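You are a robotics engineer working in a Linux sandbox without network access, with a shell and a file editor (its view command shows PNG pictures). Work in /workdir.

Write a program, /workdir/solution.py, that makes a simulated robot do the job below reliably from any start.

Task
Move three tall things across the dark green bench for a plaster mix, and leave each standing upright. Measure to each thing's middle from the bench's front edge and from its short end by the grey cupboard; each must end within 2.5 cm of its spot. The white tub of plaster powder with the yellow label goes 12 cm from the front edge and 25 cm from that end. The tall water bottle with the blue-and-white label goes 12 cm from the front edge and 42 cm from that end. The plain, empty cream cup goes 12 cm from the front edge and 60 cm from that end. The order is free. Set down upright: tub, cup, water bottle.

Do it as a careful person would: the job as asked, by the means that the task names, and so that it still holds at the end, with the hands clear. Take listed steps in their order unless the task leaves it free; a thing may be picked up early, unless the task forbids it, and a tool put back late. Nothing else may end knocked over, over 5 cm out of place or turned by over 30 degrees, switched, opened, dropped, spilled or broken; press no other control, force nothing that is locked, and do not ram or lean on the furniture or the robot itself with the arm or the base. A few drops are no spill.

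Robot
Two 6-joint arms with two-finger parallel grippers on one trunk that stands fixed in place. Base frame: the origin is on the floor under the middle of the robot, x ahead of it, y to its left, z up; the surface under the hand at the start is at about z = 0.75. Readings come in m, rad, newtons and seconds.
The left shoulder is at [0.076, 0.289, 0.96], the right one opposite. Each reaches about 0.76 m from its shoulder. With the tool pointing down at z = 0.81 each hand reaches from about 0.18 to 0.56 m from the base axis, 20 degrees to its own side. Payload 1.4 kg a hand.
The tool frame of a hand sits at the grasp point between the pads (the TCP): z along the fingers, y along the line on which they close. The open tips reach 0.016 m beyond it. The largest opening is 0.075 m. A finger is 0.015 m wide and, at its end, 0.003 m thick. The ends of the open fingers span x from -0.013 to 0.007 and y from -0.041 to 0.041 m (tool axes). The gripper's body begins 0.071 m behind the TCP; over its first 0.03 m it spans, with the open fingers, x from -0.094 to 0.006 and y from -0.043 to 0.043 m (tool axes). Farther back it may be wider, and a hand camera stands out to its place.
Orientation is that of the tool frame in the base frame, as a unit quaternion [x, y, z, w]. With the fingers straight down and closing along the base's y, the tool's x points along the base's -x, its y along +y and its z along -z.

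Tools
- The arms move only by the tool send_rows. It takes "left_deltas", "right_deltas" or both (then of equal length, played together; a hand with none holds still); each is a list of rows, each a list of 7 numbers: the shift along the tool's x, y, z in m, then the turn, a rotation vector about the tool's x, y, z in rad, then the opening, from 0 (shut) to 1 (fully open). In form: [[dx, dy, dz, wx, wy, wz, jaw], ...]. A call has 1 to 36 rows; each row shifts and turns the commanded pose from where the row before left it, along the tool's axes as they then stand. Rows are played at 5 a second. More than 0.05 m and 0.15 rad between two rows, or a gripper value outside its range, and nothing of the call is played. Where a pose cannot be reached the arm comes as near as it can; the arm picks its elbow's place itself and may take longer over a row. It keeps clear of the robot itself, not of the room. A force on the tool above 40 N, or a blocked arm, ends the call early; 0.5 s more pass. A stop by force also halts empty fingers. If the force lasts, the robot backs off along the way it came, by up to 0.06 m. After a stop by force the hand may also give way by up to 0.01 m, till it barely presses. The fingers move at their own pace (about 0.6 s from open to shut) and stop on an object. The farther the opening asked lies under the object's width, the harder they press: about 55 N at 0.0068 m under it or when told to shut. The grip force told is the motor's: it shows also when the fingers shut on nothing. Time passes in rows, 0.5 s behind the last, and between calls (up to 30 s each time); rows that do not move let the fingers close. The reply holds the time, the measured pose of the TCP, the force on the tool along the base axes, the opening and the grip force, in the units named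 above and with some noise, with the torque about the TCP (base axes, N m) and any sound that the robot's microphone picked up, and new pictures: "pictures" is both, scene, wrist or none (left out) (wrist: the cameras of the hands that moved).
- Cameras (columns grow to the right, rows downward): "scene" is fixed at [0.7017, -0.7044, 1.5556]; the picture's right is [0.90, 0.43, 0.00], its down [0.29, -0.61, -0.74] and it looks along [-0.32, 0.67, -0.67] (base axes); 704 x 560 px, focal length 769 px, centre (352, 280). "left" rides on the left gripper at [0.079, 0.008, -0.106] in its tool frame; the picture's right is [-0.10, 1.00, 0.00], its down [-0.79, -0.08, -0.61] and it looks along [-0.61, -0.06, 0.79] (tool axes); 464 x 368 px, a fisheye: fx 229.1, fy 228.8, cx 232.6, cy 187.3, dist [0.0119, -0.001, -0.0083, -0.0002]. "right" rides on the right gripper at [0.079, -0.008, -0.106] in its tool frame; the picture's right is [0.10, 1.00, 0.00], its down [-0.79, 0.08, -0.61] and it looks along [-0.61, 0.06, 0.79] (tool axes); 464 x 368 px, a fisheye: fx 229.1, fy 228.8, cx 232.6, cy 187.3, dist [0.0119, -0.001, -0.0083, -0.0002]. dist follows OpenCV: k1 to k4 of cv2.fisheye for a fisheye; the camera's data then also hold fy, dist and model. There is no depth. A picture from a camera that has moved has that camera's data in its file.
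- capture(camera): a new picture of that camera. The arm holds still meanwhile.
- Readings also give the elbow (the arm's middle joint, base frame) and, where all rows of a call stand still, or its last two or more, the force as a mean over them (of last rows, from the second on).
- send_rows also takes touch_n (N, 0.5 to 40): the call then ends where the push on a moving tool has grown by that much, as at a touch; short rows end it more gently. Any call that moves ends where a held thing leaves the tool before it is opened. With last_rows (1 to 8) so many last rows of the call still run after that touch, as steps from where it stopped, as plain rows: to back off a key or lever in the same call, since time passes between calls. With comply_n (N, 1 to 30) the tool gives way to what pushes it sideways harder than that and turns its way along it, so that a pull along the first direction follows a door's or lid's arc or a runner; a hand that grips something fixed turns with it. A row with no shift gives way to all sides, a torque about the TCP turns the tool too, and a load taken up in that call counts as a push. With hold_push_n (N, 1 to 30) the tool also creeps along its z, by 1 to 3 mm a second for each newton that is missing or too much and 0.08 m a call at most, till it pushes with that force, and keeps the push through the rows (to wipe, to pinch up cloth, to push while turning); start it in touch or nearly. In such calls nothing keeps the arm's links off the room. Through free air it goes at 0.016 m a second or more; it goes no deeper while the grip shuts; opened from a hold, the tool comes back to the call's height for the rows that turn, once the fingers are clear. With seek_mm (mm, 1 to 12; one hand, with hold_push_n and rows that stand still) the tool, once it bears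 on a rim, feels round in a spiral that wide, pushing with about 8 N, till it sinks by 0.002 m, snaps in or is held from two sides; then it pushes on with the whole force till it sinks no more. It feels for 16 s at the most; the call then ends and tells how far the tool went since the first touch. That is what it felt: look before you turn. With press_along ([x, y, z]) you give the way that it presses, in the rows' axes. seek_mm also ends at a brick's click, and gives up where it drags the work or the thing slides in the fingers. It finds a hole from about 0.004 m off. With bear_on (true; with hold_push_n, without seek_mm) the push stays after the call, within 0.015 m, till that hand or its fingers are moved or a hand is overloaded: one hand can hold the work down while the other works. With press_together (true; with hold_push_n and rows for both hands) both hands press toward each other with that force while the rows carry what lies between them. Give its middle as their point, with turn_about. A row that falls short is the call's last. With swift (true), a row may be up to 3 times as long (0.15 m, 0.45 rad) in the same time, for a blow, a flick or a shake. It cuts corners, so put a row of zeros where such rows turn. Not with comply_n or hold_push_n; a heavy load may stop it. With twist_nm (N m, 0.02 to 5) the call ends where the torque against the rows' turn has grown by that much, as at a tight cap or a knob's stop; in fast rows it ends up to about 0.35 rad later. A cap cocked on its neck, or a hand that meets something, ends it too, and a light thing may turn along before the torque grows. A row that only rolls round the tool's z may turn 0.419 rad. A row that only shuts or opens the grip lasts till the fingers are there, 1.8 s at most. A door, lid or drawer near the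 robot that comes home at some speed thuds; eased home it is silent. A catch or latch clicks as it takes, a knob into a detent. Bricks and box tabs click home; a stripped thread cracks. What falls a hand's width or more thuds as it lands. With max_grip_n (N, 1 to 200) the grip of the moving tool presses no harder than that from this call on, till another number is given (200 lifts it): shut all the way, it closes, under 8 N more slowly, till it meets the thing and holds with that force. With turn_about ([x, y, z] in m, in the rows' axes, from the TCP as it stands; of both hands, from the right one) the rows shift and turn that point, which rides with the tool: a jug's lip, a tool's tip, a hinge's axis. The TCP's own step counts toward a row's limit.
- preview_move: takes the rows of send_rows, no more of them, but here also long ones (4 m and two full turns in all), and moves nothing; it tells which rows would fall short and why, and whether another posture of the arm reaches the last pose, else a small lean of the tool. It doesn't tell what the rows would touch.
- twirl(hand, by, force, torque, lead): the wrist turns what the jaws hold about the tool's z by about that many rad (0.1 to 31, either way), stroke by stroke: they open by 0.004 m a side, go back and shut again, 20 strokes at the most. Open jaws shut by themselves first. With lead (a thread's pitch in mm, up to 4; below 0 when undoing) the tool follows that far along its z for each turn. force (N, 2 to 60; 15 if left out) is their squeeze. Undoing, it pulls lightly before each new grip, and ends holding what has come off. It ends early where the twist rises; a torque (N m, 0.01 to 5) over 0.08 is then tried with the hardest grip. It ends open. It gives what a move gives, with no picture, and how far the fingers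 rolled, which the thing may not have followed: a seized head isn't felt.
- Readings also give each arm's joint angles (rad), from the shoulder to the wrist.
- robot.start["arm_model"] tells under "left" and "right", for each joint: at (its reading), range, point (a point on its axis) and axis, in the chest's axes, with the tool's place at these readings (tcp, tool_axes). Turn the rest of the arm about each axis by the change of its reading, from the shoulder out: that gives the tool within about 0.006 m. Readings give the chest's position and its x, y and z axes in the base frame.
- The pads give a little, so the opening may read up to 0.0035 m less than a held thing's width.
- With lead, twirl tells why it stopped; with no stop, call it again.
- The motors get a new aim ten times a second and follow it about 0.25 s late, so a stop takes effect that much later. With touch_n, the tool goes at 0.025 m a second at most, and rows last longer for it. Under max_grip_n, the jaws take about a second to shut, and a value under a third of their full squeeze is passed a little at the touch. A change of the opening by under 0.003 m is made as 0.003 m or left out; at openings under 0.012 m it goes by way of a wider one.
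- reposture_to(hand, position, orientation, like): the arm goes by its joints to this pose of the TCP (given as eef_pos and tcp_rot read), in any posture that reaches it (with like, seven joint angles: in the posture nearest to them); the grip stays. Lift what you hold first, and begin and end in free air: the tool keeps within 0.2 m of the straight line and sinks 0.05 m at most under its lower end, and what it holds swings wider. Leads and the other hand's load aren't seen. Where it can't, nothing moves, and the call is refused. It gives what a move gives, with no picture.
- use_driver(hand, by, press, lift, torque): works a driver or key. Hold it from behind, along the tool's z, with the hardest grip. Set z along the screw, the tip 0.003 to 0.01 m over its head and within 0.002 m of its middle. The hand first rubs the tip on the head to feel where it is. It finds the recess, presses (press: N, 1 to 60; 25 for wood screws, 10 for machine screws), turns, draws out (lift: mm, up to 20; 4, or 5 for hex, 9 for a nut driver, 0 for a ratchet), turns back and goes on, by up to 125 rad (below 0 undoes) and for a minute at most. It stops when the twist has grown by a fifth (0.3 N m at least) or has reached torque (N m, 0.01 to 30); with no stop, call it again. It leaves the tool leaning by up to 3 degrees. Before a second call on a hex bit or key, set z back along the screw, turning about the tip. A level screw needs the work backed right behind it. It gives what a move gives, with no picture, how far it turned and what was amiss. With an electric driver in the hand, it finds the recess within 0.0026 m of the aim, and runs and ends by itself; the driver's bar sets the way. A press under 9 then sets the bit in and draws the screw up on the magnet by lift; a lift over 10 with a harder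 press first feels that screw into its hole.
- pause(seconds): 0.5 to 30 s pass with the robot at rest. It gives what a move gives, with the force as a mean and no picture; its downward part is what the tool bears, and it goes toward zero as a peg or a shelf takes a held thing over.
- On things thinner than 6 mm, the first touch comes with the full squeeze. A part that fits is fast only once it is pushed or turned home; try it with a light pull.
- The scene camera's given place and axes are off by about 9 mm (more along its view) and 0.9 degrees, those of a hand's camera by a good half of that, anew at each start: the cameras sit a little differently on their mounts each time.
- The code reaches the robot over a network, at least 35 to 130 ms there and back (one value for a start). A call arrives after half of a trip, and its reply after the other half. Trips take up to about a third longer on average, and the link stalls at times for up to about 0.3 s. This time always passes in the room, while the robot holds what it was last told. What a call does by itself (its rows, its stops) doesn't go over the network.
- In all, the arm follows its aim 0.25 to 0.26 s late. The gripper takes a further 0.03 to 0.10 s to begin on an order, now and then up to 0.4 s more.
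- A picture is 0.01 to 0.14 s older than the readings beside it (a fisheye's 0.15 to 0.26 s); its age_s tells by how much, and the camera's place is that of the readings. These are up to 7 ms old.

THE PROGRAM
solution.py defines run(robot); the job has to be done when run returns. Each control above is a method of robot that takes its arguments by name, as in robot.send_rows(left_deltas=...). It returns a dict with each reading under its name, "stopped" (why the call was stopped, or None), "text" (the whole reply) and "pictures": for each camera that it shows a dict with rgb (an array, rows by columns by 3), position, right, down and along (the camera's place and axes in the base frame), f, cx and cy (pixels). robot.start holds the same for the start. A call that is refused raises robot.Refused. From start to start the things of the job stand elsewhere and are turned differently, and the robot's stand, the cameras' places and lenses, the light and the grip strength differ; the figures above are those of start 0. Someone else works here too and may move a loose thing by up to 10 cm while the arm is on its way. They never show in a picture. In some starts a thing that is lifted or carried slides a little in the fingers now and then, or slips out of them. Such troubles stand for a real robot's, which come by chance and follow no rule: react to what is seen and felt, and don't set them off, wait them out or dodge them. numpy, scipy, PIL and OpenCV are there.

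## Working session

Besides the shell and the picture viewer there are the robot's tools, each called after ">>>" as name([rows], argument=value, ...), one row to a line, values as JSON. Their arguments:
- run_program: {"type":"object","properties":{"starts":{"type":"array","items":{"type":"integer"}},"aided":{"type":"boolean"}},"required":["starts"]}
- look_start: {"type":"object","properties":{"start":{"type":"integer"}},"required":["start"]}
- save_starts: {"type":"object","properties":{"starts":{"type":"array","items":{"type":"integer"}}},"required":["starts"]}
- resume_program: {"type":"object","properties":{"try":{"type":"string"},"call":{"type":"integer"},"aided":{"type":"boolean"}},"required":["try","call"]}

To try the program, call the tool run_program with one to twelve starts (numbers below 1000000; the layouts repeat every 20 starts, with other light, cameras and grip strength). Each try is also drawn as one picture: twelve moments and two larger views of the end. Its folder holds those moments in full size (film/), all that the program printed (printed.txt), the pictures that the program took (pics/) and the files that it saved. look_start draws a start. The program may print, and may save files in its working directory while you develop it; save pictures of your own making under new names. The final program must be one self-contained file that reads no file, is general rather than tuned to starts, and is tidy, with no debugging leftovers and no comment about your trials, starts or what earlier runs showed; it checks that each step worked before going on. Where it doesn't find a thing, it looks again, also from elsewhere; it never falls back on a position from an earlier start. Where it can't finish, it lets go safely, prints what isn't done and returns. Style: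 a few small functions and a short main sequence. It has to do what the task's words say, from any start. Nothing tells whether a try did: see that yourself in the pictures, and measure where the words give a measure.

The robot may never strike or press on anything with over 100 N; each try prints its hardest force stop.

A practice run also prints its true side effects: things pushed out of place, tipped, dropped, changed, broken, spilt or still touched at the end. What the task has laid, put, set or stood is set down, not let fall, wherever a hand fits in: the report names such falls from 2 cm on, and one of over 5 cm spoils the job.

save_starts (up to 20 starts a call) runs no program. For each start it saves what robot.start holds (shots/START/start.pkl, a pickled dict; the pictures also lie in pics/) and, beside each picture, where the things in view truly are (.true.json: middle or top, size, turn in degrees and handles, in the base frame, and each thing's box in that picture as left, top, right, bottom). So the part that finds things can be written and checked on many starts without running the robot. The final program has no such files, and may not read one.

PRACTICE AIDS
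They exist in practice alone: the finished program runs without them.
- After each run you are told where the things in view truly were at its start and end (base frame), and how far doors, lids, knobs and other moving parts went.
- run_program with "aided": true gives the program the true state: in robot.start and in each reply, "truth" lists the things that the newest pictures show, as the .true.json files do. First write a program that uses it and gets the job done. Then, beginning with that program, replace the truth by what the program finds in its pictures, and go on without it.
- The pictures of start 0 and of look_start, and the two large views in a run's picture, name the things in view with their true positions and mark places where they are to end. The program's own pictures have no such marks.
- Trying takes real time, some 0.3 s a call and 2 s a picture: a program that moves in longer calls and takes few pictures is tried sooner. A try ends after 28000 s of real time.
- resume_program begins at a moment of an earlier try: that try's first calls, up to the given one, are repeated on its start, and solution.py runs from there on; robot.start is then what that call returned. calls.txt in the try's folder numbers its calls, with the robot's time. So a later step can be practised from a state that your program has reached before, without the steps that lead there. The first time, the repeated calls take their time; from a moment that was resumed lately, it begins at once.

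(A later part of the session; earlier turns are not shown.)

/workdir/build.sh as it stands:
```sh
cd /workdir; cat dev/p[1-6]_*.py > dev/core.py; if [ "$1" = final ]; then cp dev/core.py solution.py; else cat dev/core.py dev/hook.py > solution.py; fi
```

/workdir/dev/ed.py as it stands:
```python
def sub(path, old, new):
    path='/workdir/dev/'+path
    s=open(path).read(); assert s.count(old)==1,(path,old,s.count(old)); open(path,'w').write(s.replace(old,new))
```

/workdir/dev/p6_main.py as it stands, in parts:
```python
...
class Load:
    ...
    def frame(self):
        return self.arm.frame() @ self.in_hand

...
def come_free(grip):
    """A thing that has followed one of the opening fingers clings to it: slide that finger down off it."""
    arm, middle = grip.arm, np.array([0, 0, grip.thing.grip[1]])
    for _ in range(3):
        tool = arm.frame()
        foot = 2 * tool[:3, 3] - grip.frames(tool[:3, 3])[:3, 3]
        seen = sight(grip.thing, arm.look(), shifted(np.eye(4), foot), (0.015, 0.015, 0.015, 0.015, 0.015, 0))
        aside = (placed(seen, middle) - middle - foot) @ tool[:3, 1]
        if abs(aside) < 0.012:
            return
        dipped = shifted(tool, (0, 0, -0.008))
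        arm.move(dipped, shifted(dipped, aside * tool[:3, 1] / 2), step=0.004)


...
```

>>> resume_program(try="021_start33", call=167, aided=true)

```text
start 33: the program ran to its end; ended at 211 s after 13 calls; force stops 0; side effects: none; picture: runs/031_start33/film.png
truly, at the start (base frame, m): plaster tub middle [0.651, -0.248, 0.795], turned -82.0 degrees; workbench top [0.595, -0.39, 0.75], turned -90.0 degrees; instrument cup middle [0.424, -0.123, 0.798], turned -180.0 degrees; water bottle middle [0.725, -0.076, 0.856], turned -145.0 degrees; green mixing bowl middle [0.614, 0.06, 0.788], turned -90.0 degrees; kitchen scale tare button middle [0.578, 0.175, 0.769], slid to -0.0 (shut 0.0, open 0.002); top bench drawer unit drawer middle [0.499, 0.05, 0.636], slid to 0.0 (shut 0.0, open 0.495); lid middle [0.725, -0.076, 0.96], turned -145.0 degrees
truly, at the end (base frame, m): plaster tub middle [0.347, 0.102, 0.795], turned -25.0 degrees; workbench top [0.595, -0.39, 0.75], turned -90.0 degrees; instrument cup middle [0.349, -0.248, 0.798], turned 164.0 degrees; water bottle middle [0.369, -0.082, 0.856], turned -128.0 degrees; lid middle [0.369, -0.082, 0.96], turned -128.0 degrees
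truly, parts that move: kitchen scale tare button slides from 0 (shut) to 2 (open) mm: -0 at the start, -0 to -0 on the way, -0 at the end; top bench drawer unit drawer slides from 0 (shut) to 495 (open) mm: 0 at the start, 0 to 0 on the way, 0 at the end; articulator upper arm turns from 0 (shut) to 115 (open) degrees: -0 at the start, -0 to -0 on the way, -0 at the end
look [ 0.3467 -0.0732  0.9483] [-12. -20.  -5.] ([0.363, -0.086, 0.858], 4, 0.749)
   support [np.int64(23)]
   seen [ -5. -22.  -2.]
look [ 0.3515 -0.0809  0.9342] [-28. -12.   6.] ([0.369, -0.082, 0.856], 0, 0.75)
   support [np.int64(33)]
   seen [-24. -15.  10.]
look [ 0.3555 -0.0869  0.9255] [-37.  -5.   4.] ([0.369, -0.082, 0.856], 0, 0.75)
   support [np.int64(30)]
   seen [-30.  -7.   7.]
free [ 0.3555 -0.0869  0.9255] [-37.  -5.   4.] ([0.369, -0.082, 0.856], 0, 0.75)
end [ 0.2595 -0.2903  1.074 ] [-61. 145. 209.] ([0.369, -0.082, 0.856], 0, 0.75)
```

```bash
cd /workdir && PYTHONPATH=dev python3 - <<'EOF'
from ed import sub
sub('p6_main.py', '''    for _ in range(3):
        tool = arm.frame()
        foot = 2''', '''    for _ in range(2):
        tool = arm.frame()
        foot = 2''')
sub('p6_main.py', "if abs(aside) < 0.012:", "if abs(aside) < 0.016:")
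EOF
sh build.sh
```

```text
(no output)
```

>>> run_program(starts=[33,54,21,28], aided=true)

```text
start 33: the program ran to its end; ended at 233 s after 184 calls; force stops 0; side effects: none; picture: runs/032_start33/film.png
truly, at the start (base frame, m): plaster tub middle [0.651, -0.248, 0.795], turned -82.0 degrees; workbench top [0.595, -0.39, 0.75], turned -90.0 degrees; instrument cup middle [0.424, -0.123, 0.798], turned -180.0 degrees; water bottle middle [0.725, -0.076, 0.856], turned -145.0 degrees; green mixing bowl middle [0.614, 0.06, 0.788], turned -90.0 degrees; kitchen scale tare button middle [0.578, 0.175, 0.769], slid to -0.0 (shut 0.0, open 0.002); top bench drawer unit drawer middle [0.499, 0.05, 0.636], slid to 0.0 (shut 0.0, open 0.495); lid middle [0.725, -0.076, 0.96], turned -145.0 degrees
truly, at the end (base frame, m): plaster tub middle [0.344, 0.1, 0.795], turned -19.0 degrees; workbench top [0.595, -0.39, 0.75], turned -90.0 degrees; instrument cup middle [0.349, -0.247, 0.798], turned 164.0 degrees; water bottle middle [0.35, -0.069, 0.856], turned -125.0 degrees; lid middle [0.35, -0.069, 0.96], turned -125.0 degrees
truly, parts that move: kitchen scale tare button slides from 0 (shut) to 2 (open) mm: -0 at the start, -0 to -0 on the way, -0 at the end; top bench drawer unit drawer slides from 0 (shut) to 495 (open) mm: 0 at the start, 0 to 0 on the way, 0 at the end; articulator upper arm turns from 0 (shut) to 115 (open) degrees: -0 at the start, -0 to -0 on the way, -0 at the end; second bench drawer unit drawer slides from 0 (shut) to 495 (open) mm: 0 at the start, 0 to 0 on the way, 0 at the end
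The tub stands 0.4 cm from its spot.
The bottle stands 0.2 cm from its spot.
The cup stands 0.2 cm from its spot.

start 54: the program ran to its end; ended at 659 s after 437 calls; force stops 0; side effects: none; picture: runs/032_start54/film.png
truly, at the start (base frame, m): plaster tub middle [0.455, -0.317, 0.795], turned 22.0 degrees; workbench top [0.392, -0.308, 0.75], turned -135.0 degrees; instrument cup middle [0.455, -0.057, 0.798], turned 174.0 degrees; water bottle middle [0.776, -0.258, 0.856], turned 56.0 degrees; black phone middle [0.412, -0.454, 0.829], turned -91.0 degrees; yellow note middle [0.29, -0.547, 1.027], turned -135.0 degrees; white plastic dish middle [0.312, -0.544, 1.067], turned -135.0 degrees; grey phone stand middle [0.33, -0.53, 0.766], turned -141.0 degrees; blue job tray middle [0.431, -0.587, 1.074], turned -133.0 degrees; pair of casts in bite middle [0.431, -0.552, 0.78], turned -59.0 degrees; plaster mixing spatula middle [0.645, -0.33, 0.755], turned -135.0 degrees; bagged cast middle [0.512, -0.57, 0.845], turned -133.0 degrees; pink wax wad middle [0.383, -0.582, 0.76], turned -150.0 degrees; bagged cast middle [0.508, -0.573, 0.807], turned 45.0 degrees; bagged cast middle [0.301, -0.619, 0.796], turned 15.0 degrees; bagged cast middle [0.511, -0.571, 0.769], turned -137.0 degrees
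truly, at the end (base frame, m): plaster tub middle [0.565, 0.207, 0.795], turned 92.0 degrees; workbench top [0.392, -0.308, 0.75], turned -135.0 degrees; instrument cup middle [0.319, -0.032, 0.798], turned 163.0 degrees; water bottle middle [0.447, 0.09, 0.856], turned 97.0 degrees; white plastic dish middle [0.312, -0.544, 1.067], turned -135.0 degrees; yellow note middle [0.29, -0.547, 1.027], turned -135.0 degrees; black phone middle [0.412, -0.454, 0.829], turned -91.0 degrees; blue job tray middle [0.431, -0.587, 1.074], turned -133.0 degrees; lid middle [0.447, 0.09, 0.96], turned 97.0 degrees; beige note middle [0.209, -0.629, 1.012], turned -135.0 degrees; yellow study cast middle [0.288, -0.684, 1.074], turned -145.0 degrees; grey phone stand middle [0.33, -0.53, 0.766], turned -141.0 degrees; cream note middle [0.147, -0.681, 1.012], turned -135.0 degrees; pair of casts in bite middle [0.431, -0.552, 0.78], turned -59.0 degrees; bagged cast middle [0.301, -0.619, 0.796], turned 15.0 degrees; bagged cast middle [0.512, -0.57, 0.845], turned -133.0 degrees
truly, parts that move: top bench drawer unit drawer slides from 0 (shut) to 495 (open) mm: 0 at the start, 0 to 0 on the way, 0 at the end; kitchen scale tare button slides from 0 (shut) to 2 (open) mm: -0 at the start, -0 to -0 on the way, -0 at the end; articulator upper arm turns from 0 (shut) to 115 (open) degrees: -0 at the start, -0 to -0 on the way, -0 at the end; second bench drawer unit drawer slides from 0 (shut) to 495 (open) mm: 0 at the start, 0 to 0 on the way, 0 at the end
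Starting over: something on the bench seems to have been moved.
Starting over: the tub has slid in the fingers.
The tub stands 0.4 cm from its spot.
The bottle stands 0.4 cm from its spot.
The cup stands 0.5 cm from its spot.

start 21: the program ran to its end; ended at 233 s after 176 calls; force stops 0; side effects: none; picture: runs/032_start21/film.png
truly, at the start (base frame, m): plaster tub middle [0.462, -0.13, 0.795], turned -142.0 degrees; workbench top [0.595, -0.34, 0.75], turned -90.0 degrees; instrument cup middle [0.368, 0.021, 0.798], turned -134.0 degrees; water bottle middle [0.609, -0.041, 0.856], turned -19.0 degrees; green mixing bowl middle [0.537, 0.11, 0.788], turned -90.0 degrees; kitchen scale tare button middle [0.501, 0.225, 0.769], slid to -0.0 (shut 0.0, open 0.002); lid middle [0.609, -0.041, 0.96], turned -19.0 degrees; articulator upper arm middle [0.658, 0.16, 0.804], turned to -0.0 degrees (shut 0.0, open 115.0); kitchen scale middle [0.587, 0.28, 0.759], turned -90.0 degrees; brass hinge articulator middle [0.672, 0.16, 0.785], turned -90.0 degrees; water beaker middle [0.697, 0.08, 0.798], turned -90.0 degrees
truly, at the end (base frame, m): plaster tub middle [0.347, 0.143, 0.795], turned -105.0 degrees; workbench top [0.595, -0.34, 0.75], turned -90.0 degrees; instrument cup middle [0.346, -0.202, 0.798], turned -159.0 degrees; water bottle middle [0.358, -0.031, 0.856], turned -5.0 degrees; lid middle [0.358, -0.031, 0.96], turned -5.0 degrees; kitchen scale tare button middle [0.501, 0.225, 0.769], slid to -0.0 (shut 0.0, open 0.002); kitchen scale middle [0.587, 0.28, 0.759], turned -90.0 degrees
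truly, parts that move: kitchen scale tare button slides from 0 (shut) to 2 (open) mm: -0 at the start, -0 to -0 on the way, -0 at the end; articulator upper arm turns from 0 (shut) to 115 (open) degrees: -0 at the start, -0 to -0 on the way, -0 at the end; top bench drawer unit drawer slides from 0 (shut) to 495 (open) mm: 0 at the start, 0 to 0 on the way, 0 at the end; second bench drawer unit drawer slides from 0 (shut) to 495 (open) mm: 0 at the start, 0 to 0 on the way, 0 at the end
The tub stands 0.6 cm from its spot.
The bottle stands 1.4 cm from its spot.
The cup stands 0.4 cm from its spot.

start 28: the program ran to its end; ended at 235 s after 171 calls; force stops 0; side effects: none; picture: runs/032_start28/film.png
truly, at the start (base frame, m): plaster tub middle [0.44, -0.365, 0.795], turned -34.0 degrees; workbench top [0.545, -0.39, 0.75], turned -90.0 degrees; instrument cup middle [0.293, -0.128, 0.798], turned 144.0 degrees; water bottle middle [0.478, -0.137, 0.856], turned -78.0 degrees; lid middle [0.478, -0.137, 0.96], turned -78.0 degrees; green mixing bowl middle [0.474, 0.06, 0.788], turned -90.0 degrees; kitchen scale tare button middle [0.438, 0.175, 0.769], slid to -0.0 (shut 0.0, open 0.002); articulator upper arm middle [0.595, 0.11, 0.804], turned to -0.0 degrees (shut 0.0, open 115.0); kitchen scale middle [0.524, 0.23, 0.759], turned -90.0 degrees; brass hinge articulator middle [0.609, 0.11, 0.785], turned -90.0 degrees; water beaker middle [0.634, 0.03, 0.798], turned -90.0 degrees
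truly, at the end (base frame, m): plaster tub middle [0.309, 0.104, 0.795], turned 38.0 degrees; workbench top [0.545, -0.39, 0.75], turned -90.0 degrees; instrument cup middle [0.297, -0.246, 0.798], turned 119.0 degrees; water bottle middle [0.302, -0.069, 0.856], turned -55.0 degrees; lid middle [0.302, -0.069, 0.96], turned -55.0 degrees; kitchen scale tare button middle [0.438, 0.175, 0.769], slid to -0.0 (shut 0.0, open 0.002); kitchen scale middle [0.524, 0.23, 0.759], turned -90.0 degrees
truly, parts that move: kitchen scale tare button slides from 0 (shut) to 2 (open) mm: -0 at the start, -0 to -0 on the way, -0 at the end; articulator upper arm turns from 0 (shut) to 115 (open) degrees: -0 at the start, -0 to -0 on the way, -0 at the end
Starting over: something on the bench seems to have been moved.
The tub stands 1.0 cm from its spot.
The bottle stands 0.3 cm from its spot.
The cup stands 0.2 cm from its spot.
```

```bash
cd /workdir && for s in 33 21 28 54; do echo == $s; grep -A1 -E "opened" runs/032_start$s/dev.txt | cut -c1-220 | grep -v "^--"; done; echo; grep -B14 -A3 "carried" runs/032_start21/dev.txt | cut -c1-200 | sed -n 1,70p
```

```text
== 33
[45]   opened tcp [ 0.3466 -0.2828  0.8267] open 0.0409 F [0.3, 0.4, -0.5] gf 0.1 true [ 0.349 -0.247  0.75 ] tilt 0
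[46]   sight [ 0.3487 -0.2487  0.7502] d [-0.6, 4.9, 1.5] [48] true [ 0.349 -0.247  0.75 ] 0 open 0.0409
[106]   opened tcp [0.3068 0.1181 0.8288] open 0.0445 F [0.5, 0.0, 0.2] gf 0.1 true [0.344 0.1   0.75 ] tilt 0
[107]   sight [0.3449 0.1013 0.7528] d [4.2, 8.5, -3.1] [42] true [0.344 0.1   0.75 ] 0 open 0.0445
[167]   opened tcp [ 0.3413 -0.0754  0.9487] open 0.0748 F [-1.1, 0.3, 1.5] gf 0.1 true [ 0.35  -0.069  0.75 ] tilt 0
[168]   sight [ 0.349  -0.0714  0.7455] d [7.7, 4.0, 3.8] [35] true [ 0.35  -0.069  0.75 ] 0 open 0.0748
== 21
[53]   opened tcp [ 0.3342 -0.1687  0.8294] open 0.0408 F [0.4, 0.4, 1.5] gf 0.0 true [ 0.346 -0.202  0.75 ] tilt 0
[54]   sight [ 0.3488 -0.2     0.7513] d [-1.9, -7.0, -0.2] [44] true [ 0.346 -0.202  0.75 ] 0 open 0.0408
[102]   opened tcp [0.3077 0.1708 0.8289] open 0.0448 F [-1.2, -2.6, 1.2] gf 0.0 true [0.347 0.143 0.75 ] tilt 0
[103]   sight [0.3466 0.1517 0.7567] d [-0.4, -3.4, 0.8] [47] true [0.347 0.143 0.75 ] 0 open 0.0448
[159]   opened tcp [ 0.3435 -0.0242  0.9621] open 0.075 F [-0.1, -0.4, 0.3] gf 0.0 true [ 0.358 -0.031  0.75 ] tilt 0
[160]   sight [ 0.3587 -0.0287  0.7547] d [15.2, -4.5, -0.4] [48] true [ 0.358 -0.031  0.75 ] 0 open 0.075
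== 28
[45]   opened tcp [ 0.2974 -0.2811  0.8281] open 0.0411 F [-2.8, -0.3, 0.3] gf 0.0 true [ 0.297 -0.246  0.75 ] tilt 0
[46]   sight [ 0.2971 -0.2467  0.7511] d [-2.4, 5.1, 1.0] [42] true [ 0.297 -0.246  0.75 ] 0 open 0.0411
[100]   opened tcp [0.265  0.1116 0.8274] open 0.0451 F [-0.6, 0.1, 1.8] gf 0.0 true [0.309 0.104 0.75 ] tilt 0
[101]   sight [0.3062 0.1081 0.7527] d [-0.8, -2.3, -1.7] [44] true [0.309 0.104 0.75 ] 0 open 0.0451
[154]   opened tcp [ 0.2979 -0.069   0.9561] open 0.0751 F [0.2, -1.0, 1.2] gf 0.0 true [ 0.302 -0.069  0.75 ] tilt 0
[155]   sight [ 0.2962 -0.0684  0.7533] d [-1.7, 0.6, 4.3] [55] true [ 0.302 -0.069  0.75 ] 0 open 0.0751
== 54
[24]   opened tcp [ 0.4686 -0.0833  0.8954] open 0.0411 F [2.6, 1.4, 0.6] gf 0.0 true [0.412 0.018 0.75 ] tilt 0
[40] survey 9.3s bench [0.6575 0.4745] -134.9 [('tub', [703.4, 418.3], [2.6, -2.2]), ('bottle', [434.4, 605.3], [3.9, -2.4]), ('cup', [495.9, 149.2], [1.3, -0.2])]
[72]   opened tcp [0.3893 0.0025 0.8324] open 0.0411 F [-0.9, 0.6, 1.5] gf 0.1 true [ 0.37  -0.014  0.75 ] tilt 0
[73]   sight [ 0.3639 -0.0218  0.7529] d [-9.3, 0.2, -1.4] [48] true [ 0.37  -0.014  0.75 ] 0 open 0.0411
[119]   opened tcp [ 0.3397 -0.0195  0.8317] open 0.0415 F [0.4, 0.5, 2.2] gf 0.1 true [ 0.319 -0.032  0.75 ] tilt 0
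[120]   sight [ 0.3118 -0.0398  0.7551] d [-9.0, 2.1, 1.4] [42] true [ 0.319 -0.032  0.75 ] 0 open 0.0415
[171]   opened tcp [0.4564 0.0446 0.8267] open 0.0445 F [3.0, 2.0, 0.4] gf 0.1 true [0.49 0.   0.75] tilt 0
[172]   sight [0.4878 0.0113 0.754 ] d [0.5, -4.5, 0.3] [47] true [0.49 0.   0.75] 0 open 0.0445
[212]   opened tcp [0.5481 0.1371 0.834 ] open 0.0452 F [1.2, 0.1, -0.2] gf 0.2 true [0.533 0.097 0.75 ] tilt 0
[213]   sight [0.5324 0.0958 0.7508] d [-6.6, -0.1, -10.2] [50] true [0.533 0.097 0.75 ] 0 open 0.0452
[259]   opened tcp [0.5601 0.1045 0.8186] open 0.0445 F [-3.7, 1.5, 0.4] gf 0.0 true [0.578 0.145 0.75 ] tilt 0
[260]   sight [0.5766 0.1439 0.7459] d [-2.9, 1.8, 0.3] [49] true [0.578 0.145 0.75 ] 0 open 0.0445
[311]   opened tcp [0.5537 0.1655 0.8174] open 0.0445 F [0.7, -0.3, 1.1] gf 0.0 true [0.565 0.207 0.75 ] tilt 0
[312]   sight [0.5637 0.2073 0.746 ] d [-5.3, 2.4, 1.5] [46] true [0.565 0.207 0.75 ] 0 open 0.0445
[371]   opened tcp [0.4384 0.0924 0.9586] open 0.0748 F [-0.4, -0.6, 1.6] gf 0.1 true [0.459 0.092 0.75 ] tilt 0
[372]   sight [0.4533 0.0984 0.7605] d [15.0, 6.0, 8.8] [34] true [0.459 0.092 0.75 ] 0 open 0.0748
[420]   opened tcp [0.4386 0.0884 0.9569] open 0.0748 F [-0.3, 0.0, 2.0] gf 0.0 true [0.447 0.09  0.75 ] tilt 0
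[421]   sight [0.4415 0.0851 0.7533] d [2.9, -3.4, 3.4] [53] true [0.447 0.09  0.75 ] 0 open 0.0748

[17] survey 10.0s bench [0.2276 0.3975] -89.7 [('tub', [530.6, 233.4], [1.6, -1.9]), ('bottle', [442.1, 381.2], [2.0, -1.7]), ('cup', [378.6, 139.7], [1.2, -1.4])]
[17] plan 22.5s cup right tilt 20.0 swing 0.0 side 1 cost 0.33 [0.3692 0.0196] [ 0.3506 -0.2019] 12
[24]   sight [0.3714 0.0271 0.7552] d [2.2, 7.5, 5.2] [53] true [0.368 0.021 0.75 ] 0 open 0.041
[26]   sight [0.3705 0.0278 0.7552] d [-0.0, 1.7, 0.0] [52] true [0.368 0.021 0.75 ] 0 open 0.041
[28]   sight [0.37   0.0282 0.7544] d [0.4, 1.6, -0.9] [50] true [0.368 0.021 0.75 ] 0 open 0.041
[30]   sight [0.3745 0.025  0.7564] d [5.7, -1.8, 2.1] [43] true [0.37 0.02 0.75] 4 open 0.0069
[30]   picked tcp [0.3455 0.0437 0.8325] open 0.0069 F [-0.4, -0.2, 1.8] gf 59.0 true [0.37 0.02 0.75] tilt 4 err [-0.4, 7.2, 4.3]
[32]   sight [0.3646 0.017  0.7579] d [-0.1, -0.1, 0.2] [43] true [0.363 0.013 0.749] 5 open 0.0067
[34]   sight [0.365  0.0248 0.7736] d [0.0, -0.4, -0.3] [43] true [0.362 0.02  0.765] 4 open 0.0067
[36]   sight [0.3692 0.0294 0.78  ] d [-0.0, 0.2, -0.0] [43] true [0.365 0.024 0.772] 4 open 0.0067
[40]   sight [ 0.338  -0.093   0.7772] d [0.4, -0.5, 0.2] [34] true [ 0.332 -0.095  0.771] 4 open 0.0067
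[44]   sight [ 0.3493 -0.1976  0.7762] d [-0.3, 0.1, -0.1] [43] true [ 0.345 -0.196  0.772] 3 open 0.0067
[48]   sight [ 0.3522 -0.1961  0.7692] d [0.3, -0.2, 0.2] [43] true [ 0.347 -0.195  0.765] 3 open 0.0067
[50]   sight [ 0.3478 -0.2005  0.7632] d [0.1, -0.1, -0.0] [43] true [ 0.344 -0.199  0.759] 4 open 0.0067
[50]   carried tcp [ 0.3309 -0.1694  0.8392] open 0.0067 F [0.5, -0.9, 0.4] gf 59.2 true [ 0.344 -0.199  0.759] tilt 4 foot [ 0.3478 -0.2005  0.7632]
[53]   opened tcp [ 0.3342 -0.1687  0.8294] open 0.0408 F [0.4, 0.4, 1.5] gf 0.0 true [ 0.346 -0.202  0.75 ] tilt 0
[54]   sight [ 0.3488 -0.2     0.7513] d [-1.9, -7.0, -0.2] [44] true [ 0.346 -0.202  0.75 ] 0 open 0.0408
[70] survey 8.7s bench [0.227 0.398] -89.7 [('tub', [530.9, 233.5], [1.3, -1.6]), ('bottle', [442.7, 381.7], [2.1, -1.5]), ('cup', [602.6, 116.5], [0.8, -1.9])]
[70] plan 5.8s tub right tilt 20.0 swing 0.0 side 1 cost 0.41 [ 0.4633 -0.1316] [0.3483 0.1487] 15
[77]   sight [ 0.4651 -0.1277  0.7518] d [1.8, 3.9, 1.8] [55] true [ 0.462 -0.13   0.75 ] 0 open 0.0448
[79]   sight [ 0.4646 -0.126   0.7518] d [0.5, 2.0, -0.0] [55] true [ 0.462 -0.13   0.75 ] 0 open 0.0448
[81]   sight [ 0.4638 -0.1254  0.7511] d [0.2, 1.0, -0.7] [50] true [ 0.462 -0.13   0.75 ] 0 open 0.0448
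[83]   sight [ 0.4683 -0.1287  0.7527] d [5.7, -3.0, 1.6] [42] true [ 0.465 -0.131  0.749] 3 open 0.0048
[83]   picked tcp [ 0.4435 -0.0897  0.8227] open 0.0048 F [1.1, 1.0, 1.5] gf 59.0 true [ 0.465 -0.131  0.749] tilt 3 err [-0.8, 5.8, 1.1]
[85]   sight [ 0.4498 -0.1323  0.7551] d [0.1, 0.1, -0.2] [44] true [ 0.448 -0.133  0.749] 4 open 0.0048
[87]   sight [ 0.464  -0.1237  0.7754] d [-0.1, -0.1, 0.4] [43] true [ 0.46  -0.126  0.771] 3 open 0.0048
[91]   sight [0.3646 0.0104 0.7722] d [-0.8, 0.1, 0.2] [44] true [0.361 0.005 0.764] 4 open 0.0048
[95]   sight [0.3505 0.1525 0.7831] d [-0.7, -0.3, 0.5] [38] true [0.349 0.145 0.772] 3 open 0.0048
[99]   sight [0.3475 0.1509 0.7638] d [0.3, 0.5, -0.1] [39] true [0.346 0.144 0.753] 3 open 0.0048
[99]   carried tcp [0.3062 0.169  0.8328] open 0.0048 F [-0.2, -0.4, -0.1] gf 58.8 true [0.346 0.144 0.753] tilt 3 foot [0.3475 0.1509 0.7638]
[102]   opened tcp [0.3077 0.1708 0.8289] open 0.0448 F [-1.2, -2.6, 1.2] gf 0.0 true [0.347 0.143 0.75 ] tilt 0
[103]   sight [0.3466 0.1517 0.7567] d [-0.4, -3.4, 0.8] [47] true [0.347 0.143 0.75 ] 0 open 0.0448
[119] survey 8.4s bench [0.228  0.3967] -89.8 [('tub', [255.3, 118.8], [0.6, -1.2]), ('bottle', [440.7, 382.2], [2.6, -1.7]), ('cup', [601.2, 116.6], [0.6, -2.1])]
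[119] plan 0.6s bottle right tilt 55.0 swing 0.0 side 0 cost 0.49 [ 0.6116 -0.0427] [ 0.3493 -0.0229] 14
[126]   sight [ 0.6051 -0.038   0.7547] d [-6.5, 4.7, 4.7] [54] true [ 0.609 -0.041  0.75 ] 0 open 0.0749
[129]   sight [ 0.6063 -0.0377  0.7554] d [1.4, 1.5, 0.6] [53] true [ 0.609 -0.041  0.75 ] 0 open 0.0749
[134]   sight [ 0.6057 -0.0382  0.7536] d [0.3, 0.1, -1.8] [50] true [ 0.609 -0.041  0.75 ] 0 open 0.0749
[136]   sight [ 0.6073 -0.0382  0.7538] d [0.0, 0.0, 0.2] [16] true [ 0.609 -0.041  0.75 ] 0 open 0.0304
[136]   picked tcp [ 0.6052 -0.039   0.9602] open 0.0304 F [-3.2, -1.5, 0.9] gf 59.4 true [ 0.609 -0.041  0.75 ] tilt 0 err [-4.3, 4.5, 3.6]
[138]   sight [ 0.6006 -0.0418  0.7698] d [0.0, 0.0, -0.3] [16] true [ 0.605 -0.043  0.765] 1 open 0.0304
[140]   sight [ 0.6044 -0.0399  0.7742] d [0.0, 0.0, 0.2] [18] true [ 0.607 -0.042  0.769] 1 open 0.0304
[142]   sight [ 0.6072 -0.0382  0.7764] d [0.0, 0.0, 0.0] [16] true [ 0.609 -0.041  0.772] 0 open 0.0304
[146]   sight [ 0.4692 -0.0391  0.7756] d [0.0, 0.0, -0.2] [16] true [ 0.47  -0.041  0.771] 1 open 0.0304
[150]   sight [ 0.3527 -0.0193  0.7811] d [0.0, 0.0, 0.5] [16] true [ 0.351 -0.023  0.775] 1 open 0.0304
[154]   sight [ 0.3386 -0.0297  0.7604] d [0.0, 0.0, -0.4] [16] true [ 0.339 -0.031  0.754] 1 open 0.0304
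[156]   sight [ 0.3415 -0.0269  0.7616] d [0.0, 0.0, -0.1] [16] true [ 0.34  -0.029  0.756] 1 open 0.0304
[156]   carried tcp [ 0.3393 -0.0275  0.9683] open 0.0304 F [1.5, 2.3, 0.4] gf 59.0 true [ 0.34  -0.029  0.756] tilt 1 foot [ 0.3415 -0.0269  0.7616]
[159]   opened tcp [ 0.3435 -0.0242  0.9621] open 0.075 F [-0.1, -0.4, 0.3] gf 0.0 true [ 0.358 -0.031  0.75 ] tilt 0
[160]   sight [ 0.3587 -0.0287  0.7547] d [15.2, -4.5, -0.4] [48] true [ 0.358 -0.031  0.75 ] 0 open 0.075
[176] survey 8.8s bench [0.2273 0.3972] -89.7 [('tub', [256.2, 118.9], [0.6, -1.4]), ('bottle', [429.6, 129.5], [1.1, -0.7]), ('cup', [602.0, 116.5], [0.9, -2.3])]
```

```bash
cd /workdir && sh build.sh final && cp solution.py final_v3.py && python3 -m pyflakes solution.py 2>&1 | head; awk 'length>120' solution.py | wc -l; wc -l solution.py; cat score.py
```

```text
python3.13: No module named pyflakes
0
999 solution.py
# true misses from the last truth seen in aided logs, plus the program's own estimate
import sys,pickle,glob,re,numpy as np
N={'tub':('plaster tub',.25),'bottle':('water bottle',.42),'cup':('instrument cup',.6)}
for d in sorted(sum((glob.glob(f'runs/{a}_*') for a in sys.argv[1:]),[])):
    T={}
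    for n,kw,r in pickle.load(open(d+'/log.pkl','rb')):
        for t in r.get('truth') or []: T[t['name']]=t
    b=T['workbench']; yaw=np.radians(b['turn'] if 'turn' in b else b['yaw']); u=np.array([np.cos(yaw),np.sin(yaw)]); v=np.array([-u[1],u[0]])
    c=np.array((b.get('centre') or b['top'])[:2])-.74*u-.365*v
    last=([None]+[l for l in open(d+"/dev.txt") if "survey" in l])[-1]; out=[]
    if last is None: continue
    for k,(nm,s) in N.items():
        p=np.array(T[nm]['centre'][:2])-c; m=np.array([p@u,p@v])*1000
        e=np.array(eval(re.search(f"'{k}', (\\[.*?\\])",last)[1]))
        out.append(f"{k} {np.linalg.norm(m-(s*1000,120)):4.1f} {(m-(s*1000,120)).round().astype(int)} est-true {(e-m).round().astype(int)}")
    print(d[5:],sum('plan' in l for l in open(d+'/dev.txt')),'moves',*out,sep=' | ')
```

>>> run_program(starts=[100,101,102,103,104,105,106,107,108,109,110,111])

```text
start 100: the program ran to its end; ended at 247 s after 187 calls; force stops 0; side effects: none; picture: runs/033_start100/film.png
truly, at the start (base frame, m): plaster tub middle [0.532, -0.231, 0.795], turned -90.0 degrees; workbench top [0.595, -0.29, 0.75], turned -90.0 degrees; instrument cup middle [0.314, 0.052, 0.798], turned 36.0 degrees; water bottle middle [0.675, -0.009, 0.856], turned 168.0 degrees; green mixing bowl middle [0.53, 0.16, 0.788], turned -90.0 degrees; kitchen scale tare button middle [0.494, 0.275, 0.769], slid to -0.0 (shut 0.0, open 0.002); top bench drawer unit drawer middle [0.499, 0.15, 0.636], slid to 0.0 (shut 0.0, open 0.495); lid middle [0.675, -0.009, 0.96], turned 168.0 degrees; articulator upper arm middle [0.651, 0.21, 0.804], turned to -0.0 degrees (shut 0.0, open 115.0); kitchen scale middle [0.58, 0.33, 0.759], turned -90.0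 degrees; brass hinge articulator middle [0.665, 0.21, 0.785], turned -90.0 degrees; water beaker middle [0.69, 0.13, 0.798], turned -90.0 degrees; yellow note middle [0.692, -0.532, 1.027], turned -90.0 degrees
truly, at the end (base frame, m): plaster tub middle [0.351, 0.205, 0.795], turned -36.0 degrees; workbench top [0.595, -0.29, 0.75], turned -90.0 degrees; instrument cup middle [0.351, -0.148, 0.798], turned 3.0 degrees; water bottle middle [0.353, 0.039, 0.856], turned -168.0 degrees; lid middle [0.353, 0.039, 0.96], turned -168.0 degrees; kitchen scale tare button middle [0.494, 0.275, 0.769], slid to -0.0 (shut 0.0, open 0.002); kitchen scale middle [0.58, 0.33, 0.759], turned -90.0 degrees; green mixing bowl middle [0.53, 0.16, 0.788], turned -90.0 degrees
truly, parts that move: kitchen scale tare button slides from 0 (shut) to 2 (open) mm: -0 at the start, -0 to -0 on the way, -0 at the end; top bench drawer unit drawer slides from 0 (shut) to 495 (open) mm: 0 at the start, 0 to 0 on the way, 0 at the end; articulator upper arm turns from 0 (shut) to 115 (open) degrees: -0 at the start, -0 to -0 on the way, -0 at the end; second bench drawer unit drawer slides from 0 (shut) to 495 (open) mm: 0 at the start, 0 to 0 on the way, 0 at the end
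The tub stands 0.6 cm from its spot.
The bottle stands 0.9 cm from its spot.
The cup stands 0.2 cm from its spot.

start 101: the program ran to its end; ended at 236 s after 172 calls; force stops 0; side effects: none; picture: runs/033_start101/film.png
truly, at the start (base frame, m): plaster tub middle [0.462, -0.13, 0.795], turned -142.0 degrees; workbench top [0.595, -0.34, 0.75], turned -90.0 degrees; instrument cup middle [0.368, 0.021, 0.798], turned -134.0 degrees; water bottle middle [0.609, -0.041, 0.856], turned -19.0 degrees; green mixing bowl middle [0.537, 0.11, 0.788], turned -90.0 degrees; kitchen scale tare button middle [0.501, 0.225, 0.769], slid to -0.0 (shut 0.0, open 0.002); lid middle [0.609, -0.041, 0.96], turned -19.0 degrees
truly, at the end (base frame, m): plaster tub middle [0.35, 0.14, 0.795], turned -107.0 degrees; workbench top [0.595, -0.34, 0.75], turned -90.0 degrees; instrument cup middle [0.345, -0.199, 0.798], turned -159.0 degrees; water bottle middle [0.35, -0.023, 0.856], turned 0.0 degrees; lid middle [0.35, -0.023, 0.96], turned 0.0 degrees; kitchen scale tare button middle [0.501, 0.225, 0.769], slid to -0.0 (shut 0.0, open 0.002); kitchen scale middle [0.587, 0.28, 0.759], turned -90.0 degrees
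truly, parts that move: kitchen scale tare button slides from 0 (shut) to 2 (open) mm: -0 at the start, -0 to -0 on the way, -0 at the end; articulator upper arm turns from 0 (shut) to 115 (open) degrees: -0 at the start, -0 to -0 on the way, -0 at the end; top bench drawer unit drawer slides from 0 (shut) to 495 (open) mm: 0 at the start, 0 to 0 on the way, 0 at the end; second bench drawer unit drawer slides from 0 (shut) to 495 (open) mm: 0 at the start, 0 to 0 on the way, 0 at the end
The tub stands 0.9 cm from its spot.
The bottle stands 0.1 cm from its spot.
The cup stands 0.5 cm from its spot.

start 102: the program ran to its end; ended at 353 s after 267 calls; force stops 0; side effects: none; picture: runs/033_start102/film.png
truly, at the start (base frame, m): plaster tub middle [0.622, -0.078, 0.795], turned -3.0 degrees; workbench top [0.645, -0.29, 0.75], turned -90.0 degrees; instrument cup middle [0.51, 0.028, 0.798], turned -86.0 degrees; water bottle middle [0.743, -0.039, 0.856], turned 26.0 degrees; kitchen scale tare button middle [0.648, 0.275, 0.769], slid to -0.0 (shut 0.0, open 0.002); green mixing bowl middle [0.684, 0.16, 0.788], turned -90.0 degrees; lid middle [0.743, -0.039, 0.96], turned 26.0 degrees
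truly, at the end (base frame, m): plaster tub middle [0.402, 0.2, 0.795], turned 35.0 degrees; workbench top [0.645, -0.29, 0.75], turned -90.0 degrees; instrument cup middle [0.402, -0.144, 0.798], turned -104.0 degrees; water bottle middle [0.404, 0.035, 0.856], turned 49.0 degrees; lid middle [0.404, 0.035, 0.96], turned 49.0 degrees
truly, parts that move: kitchen scale tare button slides from 0 (shut) to 2 (open) mm: -0 at the start, -0 to -0 on the way, -0 at the end; top bench drawer unit drawer slides from 0 (shut) to 495 (open) mm: 0 at the start, 0 to 0 on the way, 0 at the end; articulator upper arm turns from 0 (shut) to 115 (open) degrees: -0 at the start, -0 to -0 on the way, -0 at the end; second bench drawer unit drawer slides from 0 (shut) to 495 (open) mm: 0 at the start, 0 to 0 on the way, 0 at the end
Starting over: the cup is not where it was.
Starting over: the tub has slid in the fingers.
The tub stands 0.3 cm from its spot.
The bottle stands 0.7 cm from its spot.
The cup stands 0.7 cm from its spot.

start 103: the program ran to its end; ended at 246 s after 188 calls; force stops 0; side effects: none; picture: runs/033_start103/film.png
truly, at the start (base frame, m): plaster tub middle [0.564, -0.181, 0.795], turned -116.0 degrees; workbench top [0.595, -0.29, 0.75], turned -90.0 degrees; instrument cup middle [0.471, -0.004, 0.798], turned 137.0 degrees; water bottle middle [0.663, -0.024, 0.856], turned 9.0 degrees; lid middle [0.663, -0.024, 0.96], turned 9.0 degrees; green mixing bowl middle [0.632, 0.16, 0.788], turned -90.0 degrees; top bench drawer unit drawer middle [0.499, 0.15, 0.636], slid to 0.0 (shut 0.0, open 0.495); yellow note middle [0.692, -0.532, 1.027], turned -90.0 degrees
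truly, at the end (base frame, m): plaster tub middle [0.352, 0.2, 0.795], turned -71.0 degrees; workbench top [0.595, -0.29, 0.75], turned -90.0 degrees; instrument cup middle [0.35, -0.15, 0.798], turned 129.0 degrees; water bottle middle [0.356, 0.037, 0.856], turned 35.0 degrees; lid middle [0.356, 0.037, 0.96], turned 35.0 degrees
truly, parts that move: top bench drawer unit drawer slides from 0 (shut) to 495 (open) mm: 0 at the start, 0 to 0 on the way, 0 at the end; articulator upper arm turns from 0 (shut) to 115 (open) degrees: -0 at the start, -0 to -0 on the way, -0 at the end; kitchen scale tare button slides from 0 (shut) to 2 (open) mm: -0 at the start, -0 to -0 on the way, -0 at the end; second bench drawer unit drawer slides from 0 (shut) to 495 (open) mm: 0 at the start, 0 to 0 on the way, 0 at the end
The tub stands 0.4 cm from its spot.
The bottle stands 1.1 cm from its spot.
The cup stands 0.1 cm from its spot.

start 104: the program ran to its end; ended at 227 s after 177 calls; force stops 0; side effects: none; picture: runs/033_start104/film.png
truly, at the start (base frame, m): plaster tub middle [0.426, -0.168, 0.795], turned 3.0 degrees; workbench top [0.595, -0.34, 0.75], turned -90.0 degrees; instrument cup middle [0.311, -0.058, 0.798], turned -60.0 degrees; water bottle middle [0.565, -0.014, 0.856], turned -128.0 degrees; green mixing bowl middle [0.508, 0.11, 0.788], turned -90.0 degrees; lid middle [0.565, -0.014, 0.96], turned -128.0 degrees; kitchen scale tare button middle [0.472, 0.225, 0.769], slid to -0.0 (shut 0.0, open 0.002); articulator upper arm middle [0.629, 0.16, 0.804], turned to -0.0 degrees (shut 0.0, open 115.0); kitchen scale middle [0.558, 0.28, 0.759], turned -90.0 degrees; brass hinge articulator middle [0.643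, 0.16, 0.785], turned -90.0 degrees; water beaker middle [0.668, 0.08, 0.798], turned -90.0 degrees
truly, at the end (base frame, m): plaster tub middle [0.346, 0.146, 0.795], turned 43.0 degrees; workbench top [0.595, -0.34, 0.75], turned -90.0 degrees; instrument cup middle [0.35, -0.198, 0.798], turned -87.0 degrees; water bottle middle [0.35, -0.022, 0.856], turned -113.0 degrees; lid middle [0.35, -0.022, 0.96], turned -113.0 degrees; kitchen scale tare button middle [0.472, 0.225, 0.769], slid to -0.0 (shut 0.0, open 0.002); kitchen scale middle [0.558, 0.28, 0.759], turned -90.0 degrees; green mixing bowl middle [0.508, 0.11, 0.788], turned -90.0 degrees
truly, parts that move: kitchen scale tare button slides from 0 (shut) to 2 (open) mm: -0 at the start, -0 to -0 on the way, -0 at the end; articulator upper arm turns from 0 (shut) to 115 (open) degrees: -0 at the start, -0 to -0 on the way, -0 at the end; top bench drawer unit drawer slides from 0 (shut) to 495 (open) mm: 0 at the start, 0 to 0 on the way, 0 at the end; second bench drawer unit drawer slides from 0 (shut) to 495 (open) mm: 0 at the start, 0 to 0 on the way, 0 at the end
The tub stands 0.4 cm from its spot.
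The bottle stands 0.3 cm from its spot.
The cup stands 0.2 cm from its spot.

start 105: the program ran to its end; ended at 236 s after 180 calls; force stops 0; side effects: none; picture: runs/033_start105/film.png
truly, at the start (base frame, m): plaster tub middle [0.355, -0.259, 0.795], turned 172.0 degrees; workbench top [0.595, -0.39, 0.75], turned -90.0 degrees; instrument cup middle [0.355, -0.125, 0.798], turned -78.0 degrees; water bottle middle [0.644, -0.097, 0.856], turned -56.0 degrees; green mixing bowl middle [0.497, 0.06, 0.788], turned -90.0 degrees; kitchen scale tare button middle [0.461, 0.175, 0.769], slid to -0.0 (shut 0.0, open 0.002); lid middle [0.644, -0.097, 0.96], turned -56.0 degrees; articulator upper arm middle [0.618, 0.11, 0.804], turned to -0.0 degrees (shut 0.0, open 115.0); kitchen scale middle [0.547, 0.23, 0.759], turned -90.0 degrees; brass hinge articulator middle [0.632, 0.11, 0.785], turned -90.0 degrees; top bench drawer unit drawer middle [0.499, 0.05, 0.636], slid to 0.0 (shut 0.0, open 0.495)
truly, at the end (base frame, m): plaster tub middle [0.35, 0.106, 0.795], turned -140.0 degrees; workbench top [0.595, -0.39, 0.75], turned -90.0 degrees; instrument cup middle [0.346, -0.253, 0.798], turned -97.0 degrees; water bottle middle [0.353, -0.062, 0.856], turned -37.0 degrees; lid middle [0.353, -0.062, 0.96], turned -37.0 degrees; kitchen scale tare button middle [0.461, 0.175, 0.769], slid to -0.0 (shut 0.0, open 0.002); kitchen scale middle [0.547, 0.23, 0.759], turned -90.0 degrees
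truly, parts that move: kitchen scale tare button slides from 0 (shut) to 2 (open) mm: -0 at the start, -0 to -0 on the way, -0 at the end; articulator upper arm turns from 0 (shut) to 115 (open) degrees: -0 at the start, -0 to -0 on the way, -0 at the end; top bench drawer unit drawer slides from 0 (shut) to 495 (open) mm: 0 at the start, 0 to 0 on the way, 0 at the end; second bench drawer unit drawer slides from 0 (shut) to 495 (open) mm: 0 at the start, 0 to 0 on the way, 0 at the end
The tub stands 0.7 cm from its spot.
The bottle stands 0.9 cm from its spot.
The cup stands 0.5 cm from its spot.

start 106: the program ran to its end; ended at 291 s after 227 calls; force stops 0; side effects: none; picture: runs/033_start106/film.png
truly, at the start (base frame, m): plaster tub middle [0.515, -0.1, 0.795], turned 146.0 degrees; workbench top [0.595, -0.34, 0.75], turned -90.0 degrees; instrument cup middle [0.412, 0.024, 0.798], turned -1.0 degrees; water bottle middle [0.715, -0.017, 0.856], turned -165.0 degrees; green mixing bowl middle [0.58, 0.153, 0.788], turned -90.0 degrees; kitchen scale tare button middle [0.544, 0.268, 0.769], slid to -0.0 (shut 0.0, open 0.002); kitchen scale middle [0.63, 0.323, 0.759], turned -90.0 degrees; lid middle [0.715, -0.017, 0.96], turned -165.0 degrees
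truly, at the end (base frame, m): plaster tub middle [0.343, 0.153, 0.795], turned 176.0 degrees; workbench top [0.595, -0.34, 0.75], turned -90.0 degrees; instrument cup middle [0.349, -0.198, 0.798], turned -22.0 degrees; water bottle middle [0.346, -0.019, 0.856], turned -144.0 degrees; lid middle [0.346, -0.019, 0.96], turned -144.0 degrees; kitchen scale tare button middle [0.544, 0.268, 0.769], slid to -0.0 (shut 0.0, open 0.002)
truly, parts that move: kitchen scale tare button slides from 0 (shut) to 2 (open) mm: -0 at the start, -0 to -0 on the way, -0 at the end; articulator upper arm turns from 0 (shut) to 115 (open) degrees: -0 at the start, -0 to -0 on the way, -0 at the end; top bench drawer unit drawer slides from 0 (shut) to 495 (open) mm: 0 at the start, 0 to 0 on the way, 0 at the end; second bench drawer unit drawer slides from 0 (shut) to 495 (open) mm: 0 at the start, 0 to 0 on the way, 0 at the end
Starting over: the tub has slid in the fingers.
The tub stands 0.7 cm from its spot.
The bottle stands 0.4 cm from its spot.
The cup stands 0.3 cm from its spot.

start 107: the program ran to its end; ended at 231 s after 183 calls; force stops 0; side effects: none; picture: runs/033_start107/film.png
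truly, at the start (base frame, m): plaster tub middle [0.571, -0.212, 0.795], turned -97.0 degrees; workbench top [0.595, -0.39, 0.75], turned -90.0 degrees; instrument cup middle [0.513, -0.061, 0.798], turned -64.0 degrees; water bottle middle [0.72, -0.121, 0.856], turned 78.0 degrees; top bench drawer unit drawer middle [0.499, 0.05, 0.636], slid to 0.0 (shut 0.0, open 0.495); lid middle [0.72, -0.121, 0.96], turned 78.0 degrees; green mixing bowl middle [0.636, 0.06, 0.788], turned -90.0 degrees
truly, at the end (base frame, m): plaster tub middle [0.351, 0.094, 0.795], turned -51.0 degrees; workbench top [0.595, -0.39, 0.75], turned -90.0 degrees; instrument cup middle [0.35, -0.249, 0.798], turned -81.0 degrees; water bottle middle [0.356, -0.068, 0.856], turned 102.0 degrees; lid middle [0.356, -0.068, 0.96], turned 102.0 degrees
truly, parts that move: top bench drawer unit drawer slides from 0 (shut) to 495 (open) mm: 0 at the start, 0 to 0 on the way, 0 at the end; articulator upper arm turns from 0 (shut) to 115 (open) degrees: -0 at the start, -0 to -0 on the way, -0 at the end; kitchen scale tare button slides from 0 (shut) to 2 (open) mm: -0 at the start, -0 to -0 on the way, -0 at the end; second bench drawer unit drawer slides from 0 (shut) to 495 (open) mm: 0 at the start, 0 to 0 on the way, 0 at the end
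The tub stands 0.6 cm from its spot.
The bottle stands 0.8 cm from its spot.
The cup stands 0.1 cm from its spot.

start 108: the program ran to its end; ended at 229 s after 172 calls; force stops 0; side effects: none; picture: runs/033_start108/film.png
truly, at the start (base frame, m): plaster tub middle [0.44, -0.365, 0.795], turned -34.0 degrees; workbench top [0.545, -0.39, 0.75], turned -90.0 degrees; instrument cup middle [0.293, -0.128, 0.798], turned 144.0 degrees; water bottle middle [0.478, -0.137, 0.856], turned -78.0 degrees; lid middle [0.478, -0.137, 0.96], turned -78.0 degrees; green mixing bowl middle [0.474, 0.06, 0.788], turned -90.0 degrees; kitchen scale tare button middle [0.438, 0.175, 0.769], slid to -0.0 (shut 0.0, open 0.002); articulator upper arm middle [0.595, 0.11, 0.804], turned to -0.0 degrees (shut 0.0, open 115.0); kitchen scale middle [0.524, 0.23, 0.759], turned -90.0 degrees; brass hinge articulator middle [0.609, 0.11, 0.785], turned -90.0 degrees; water beaker middle [0.634, 0.03, 0.798], turned -90.0 degrees
truly, at the end (base frame, m): plaster tub middle [0.308, 0.1, 0.795], turned 41.0 degrees; workbench top [0.545, -0.39, 0.75], turned -90.0 degrees; instrument cup middle [0.298, -0.245, 0.798], turned 115.0 degrees; water bottle middle [0.304, -0.07, 0.856], turned -55.0 degrees; lid middle [0.304, -0.07, 0.96], turned -55.0 degrees; kitchen scale tare button middle [0.438, 0.175, 0.769], slid to -0.0 (shut 0.0, open 0.002); kitchen scale middle [0.524, 0.23, 0.759], turned -90.0 degrees
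truly, parts that move: kitchen scale tare button slides from 0 (shut) to 2 (open) mm: -0 at the start, -0 to -0 on the way, -0 at the end; articulator upper arm turns from 0 (shut) to 115 (open) degrees: -0 at the start, -0 to -0 on the way, -0 at the end; top bench drawer unit drawer slides from 0 (shut) to 495 (open) mm: 0 at the start, 0 to 0 on the way, 0 at the end
The tub stands 0.9 cm from its spot.
The bottle stands 0.5 cm from its spot.
The cup stands 0.3 cm from its spot.

start 109: the program ran to its end; ended at 254 s after 190 calls; force stops 0; side effects: none; picture: runs/033_start109/film.png
truly, at the start (base frame, m): plaster tub middle [0.536, -0.193, 0.795], turned -32.0 degrees; workbench top [0.645, -0.34, 0.75], turned -90.0 degrees; instrument cup middle [0.374, 0.036, 0.798], turned -86.0 degrees; water bottle middle [0.69, -0.051, 0.856], turned -24.0 degrees; green mixing bowl middle [0.583, 0.11, 0.788], turned -90.0 degrees; kitchen scale tare button middle [0.547, 0.225, 0.769], slid to -0.0 (shut 0.0, open 0.002); lid middle [0.69, -0.051, 0.96], turned -24.0 degrees
truly, at the end (base frame, m): plaster tub middle [0.403, 0.14, 0.795], turned 8.0 degrees; workbench top [0.645, -0.34, 0.75], turned -90.0 degrees; instrument cup middle [0.398, -0.195, 0.798], turned -115.0 degrees; water bottle middle [0.407, -0.02, 0.856], turned -6.0 degrees; lid middle [0.407, -0.02, 0.96], turned -6.0 degrees; kitchen scale tare button middle [0.547, 0.225, 0.769], slid to -0.0 (shut 0.0, open 0.002)
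truly, parts that move: kitchen scale tare button slides from 0 (shut) to 2 (open) mm: -0 at the start, -0 to -0 on the way, -0 at the end; articulator upper arm turns from 0 (shut) to 115 (open) degrees: -0 at the start, -0 to -0 on the way, -0 at the end; top bench drawer unit drawer slides from 0 (shut) to 495 (open) mm: 0 at the start, 0 to 0 on the way, 0 at the end; second bench drawer unit drawer slides from 0 (shut) to 495 (open) mm: 0 at the start, 0 to 0 on the way, 0 at the end
The tub stands 1.2 cm from its spot.
The bottle stands 0.8 cm from its spot.
The cup stands 0.3 cm from its spot.

start 110: the program ran to its end; ended at 246 s after 191 calls; force stops 0; side effects: none; picture: runs/033_start110/film.png
truly, at the start (base frame, m): plaster tub middle [0.669, -0.255, 0.795], turned 71.0 degrees; workbench top [0.595, -0.34, 0.75], turned -90.0 degrees; instrument cup middle [0.455, -0.073, 0.798], turned -134.0 degrees; water bottle middle [0.669, -0.074, 0.856], turned -77.0 degrees; lid middle [0.669, -0.074, 0.96], turned -77.0 degrees; top bench drawer unit drawer middle [0.499, 0.1, 0.636], slid to 0.0 (shut 0.0, open 0.495); green mixing bowl middle [0.646, 0.11, 0.788], turned -90.0 degrees
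truly, at the end (base frame, m): plaster tub middle [0.356, 0.146, 0.795], turned 134.0 degrees; workbench top [0.595, -0.34, 0.75], turned -90.0 degrees; instrument cup middle [0.346, -0.196, 0.798], turned -144.0 degrees; water bottle middle [0.351, -0.019, 0.856], turned -53.0 degrees; lid middle [0.351, -0.019, 0.96], turned -53.0 degrees
truly, parts that move: top bench drawer unit drawer slides from 0 (shut) to 495 (open) mm: 0 at the start, 0 to 0 on the way, 0 at the end; kitchen scale tare button slides from 0 (shut) to 2 (open) mm: -0 at the start, -0 to -0 on the way, -0 at the end; articulator upper arm turns from 0 (shut) to 115 (open) degrees: -0 at the start, -0 to -0 on the way, -0 at the end; second bench drawer unit drawer slides from 0 (shut) to 495 (open) mm: 0 at the start, 0 to 0 on the way, 0 at the end
The tub stands 0.9 cm from its spot.
The bottle stands 0.3 cm from its spot.
The cup stands 0.4 cm from its spot.

start 111: the program ran to its end; ended at 230 s after 192 calls; force stops 0; side effects: none; picture: runs/033_start111/film.png
truly, at the start (base frame, m): plaster tub middle [0.712, -0.216, 0.795], turned -127.0 degrees; workbench top [0.645, -0.34, 0.75], turned -90.0 degrees; instrument cup middle [0.496, -0.014, 0.798], turned -23.0 degrees; water bottle middle [0.716, -0.009, 0.856], turned -27.0 degrees; green mixing bowl middle [0.63, 0.158, 0.788], turned -90.0 degrees; top bench drawer unit drawer middle [0.549, 0.1, 0.636], slid to 0.0 (shut 0.0, open 0.495); lid middle [0.716, -0.009, 0.96], turned -27.0 degrees
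truly, at the end (base frame, m): plaster tub middle [0.41, 0.142, 0.795], turned -72.0 degrees; workbench top [0.645, -0.34, 0.75], turned -90.0 degrees; instrument cup middle [0.395, -0.199, 0.798], turned -36.0 degrees; water bottle middle [0.409, -0.017, 0.856], turned -12.0 degrees; lid middle [0.409, -0.017, 0.96], turned -12.0 degrees
truly, parts that move: top bench drawer unit drawer slides from 0 (shut) to 495 (open) mm: 0 at the start, 0 to 0 on the way, 0 at the end; articulator upper arm turns from 0 (shut) to 115 (open) degrees: -0 at the start, -0 to -0 on the way, -0 at the end; kitchen scale tare button slides from 0 (shut) to 2 (open) mm: -0 at the start, -0 to -0 on the way, -0 at the end; second bench drawer unit drawer slides from 0 (shut) to 495 (open) mm: 0 at the start, 0 to 0 on the way, 0 at the end
The tub stands 1.3 cm from its spot.
The bottle stands 1.1 cm from its spot.
The cup stands 0.4 cm from its spot.
```

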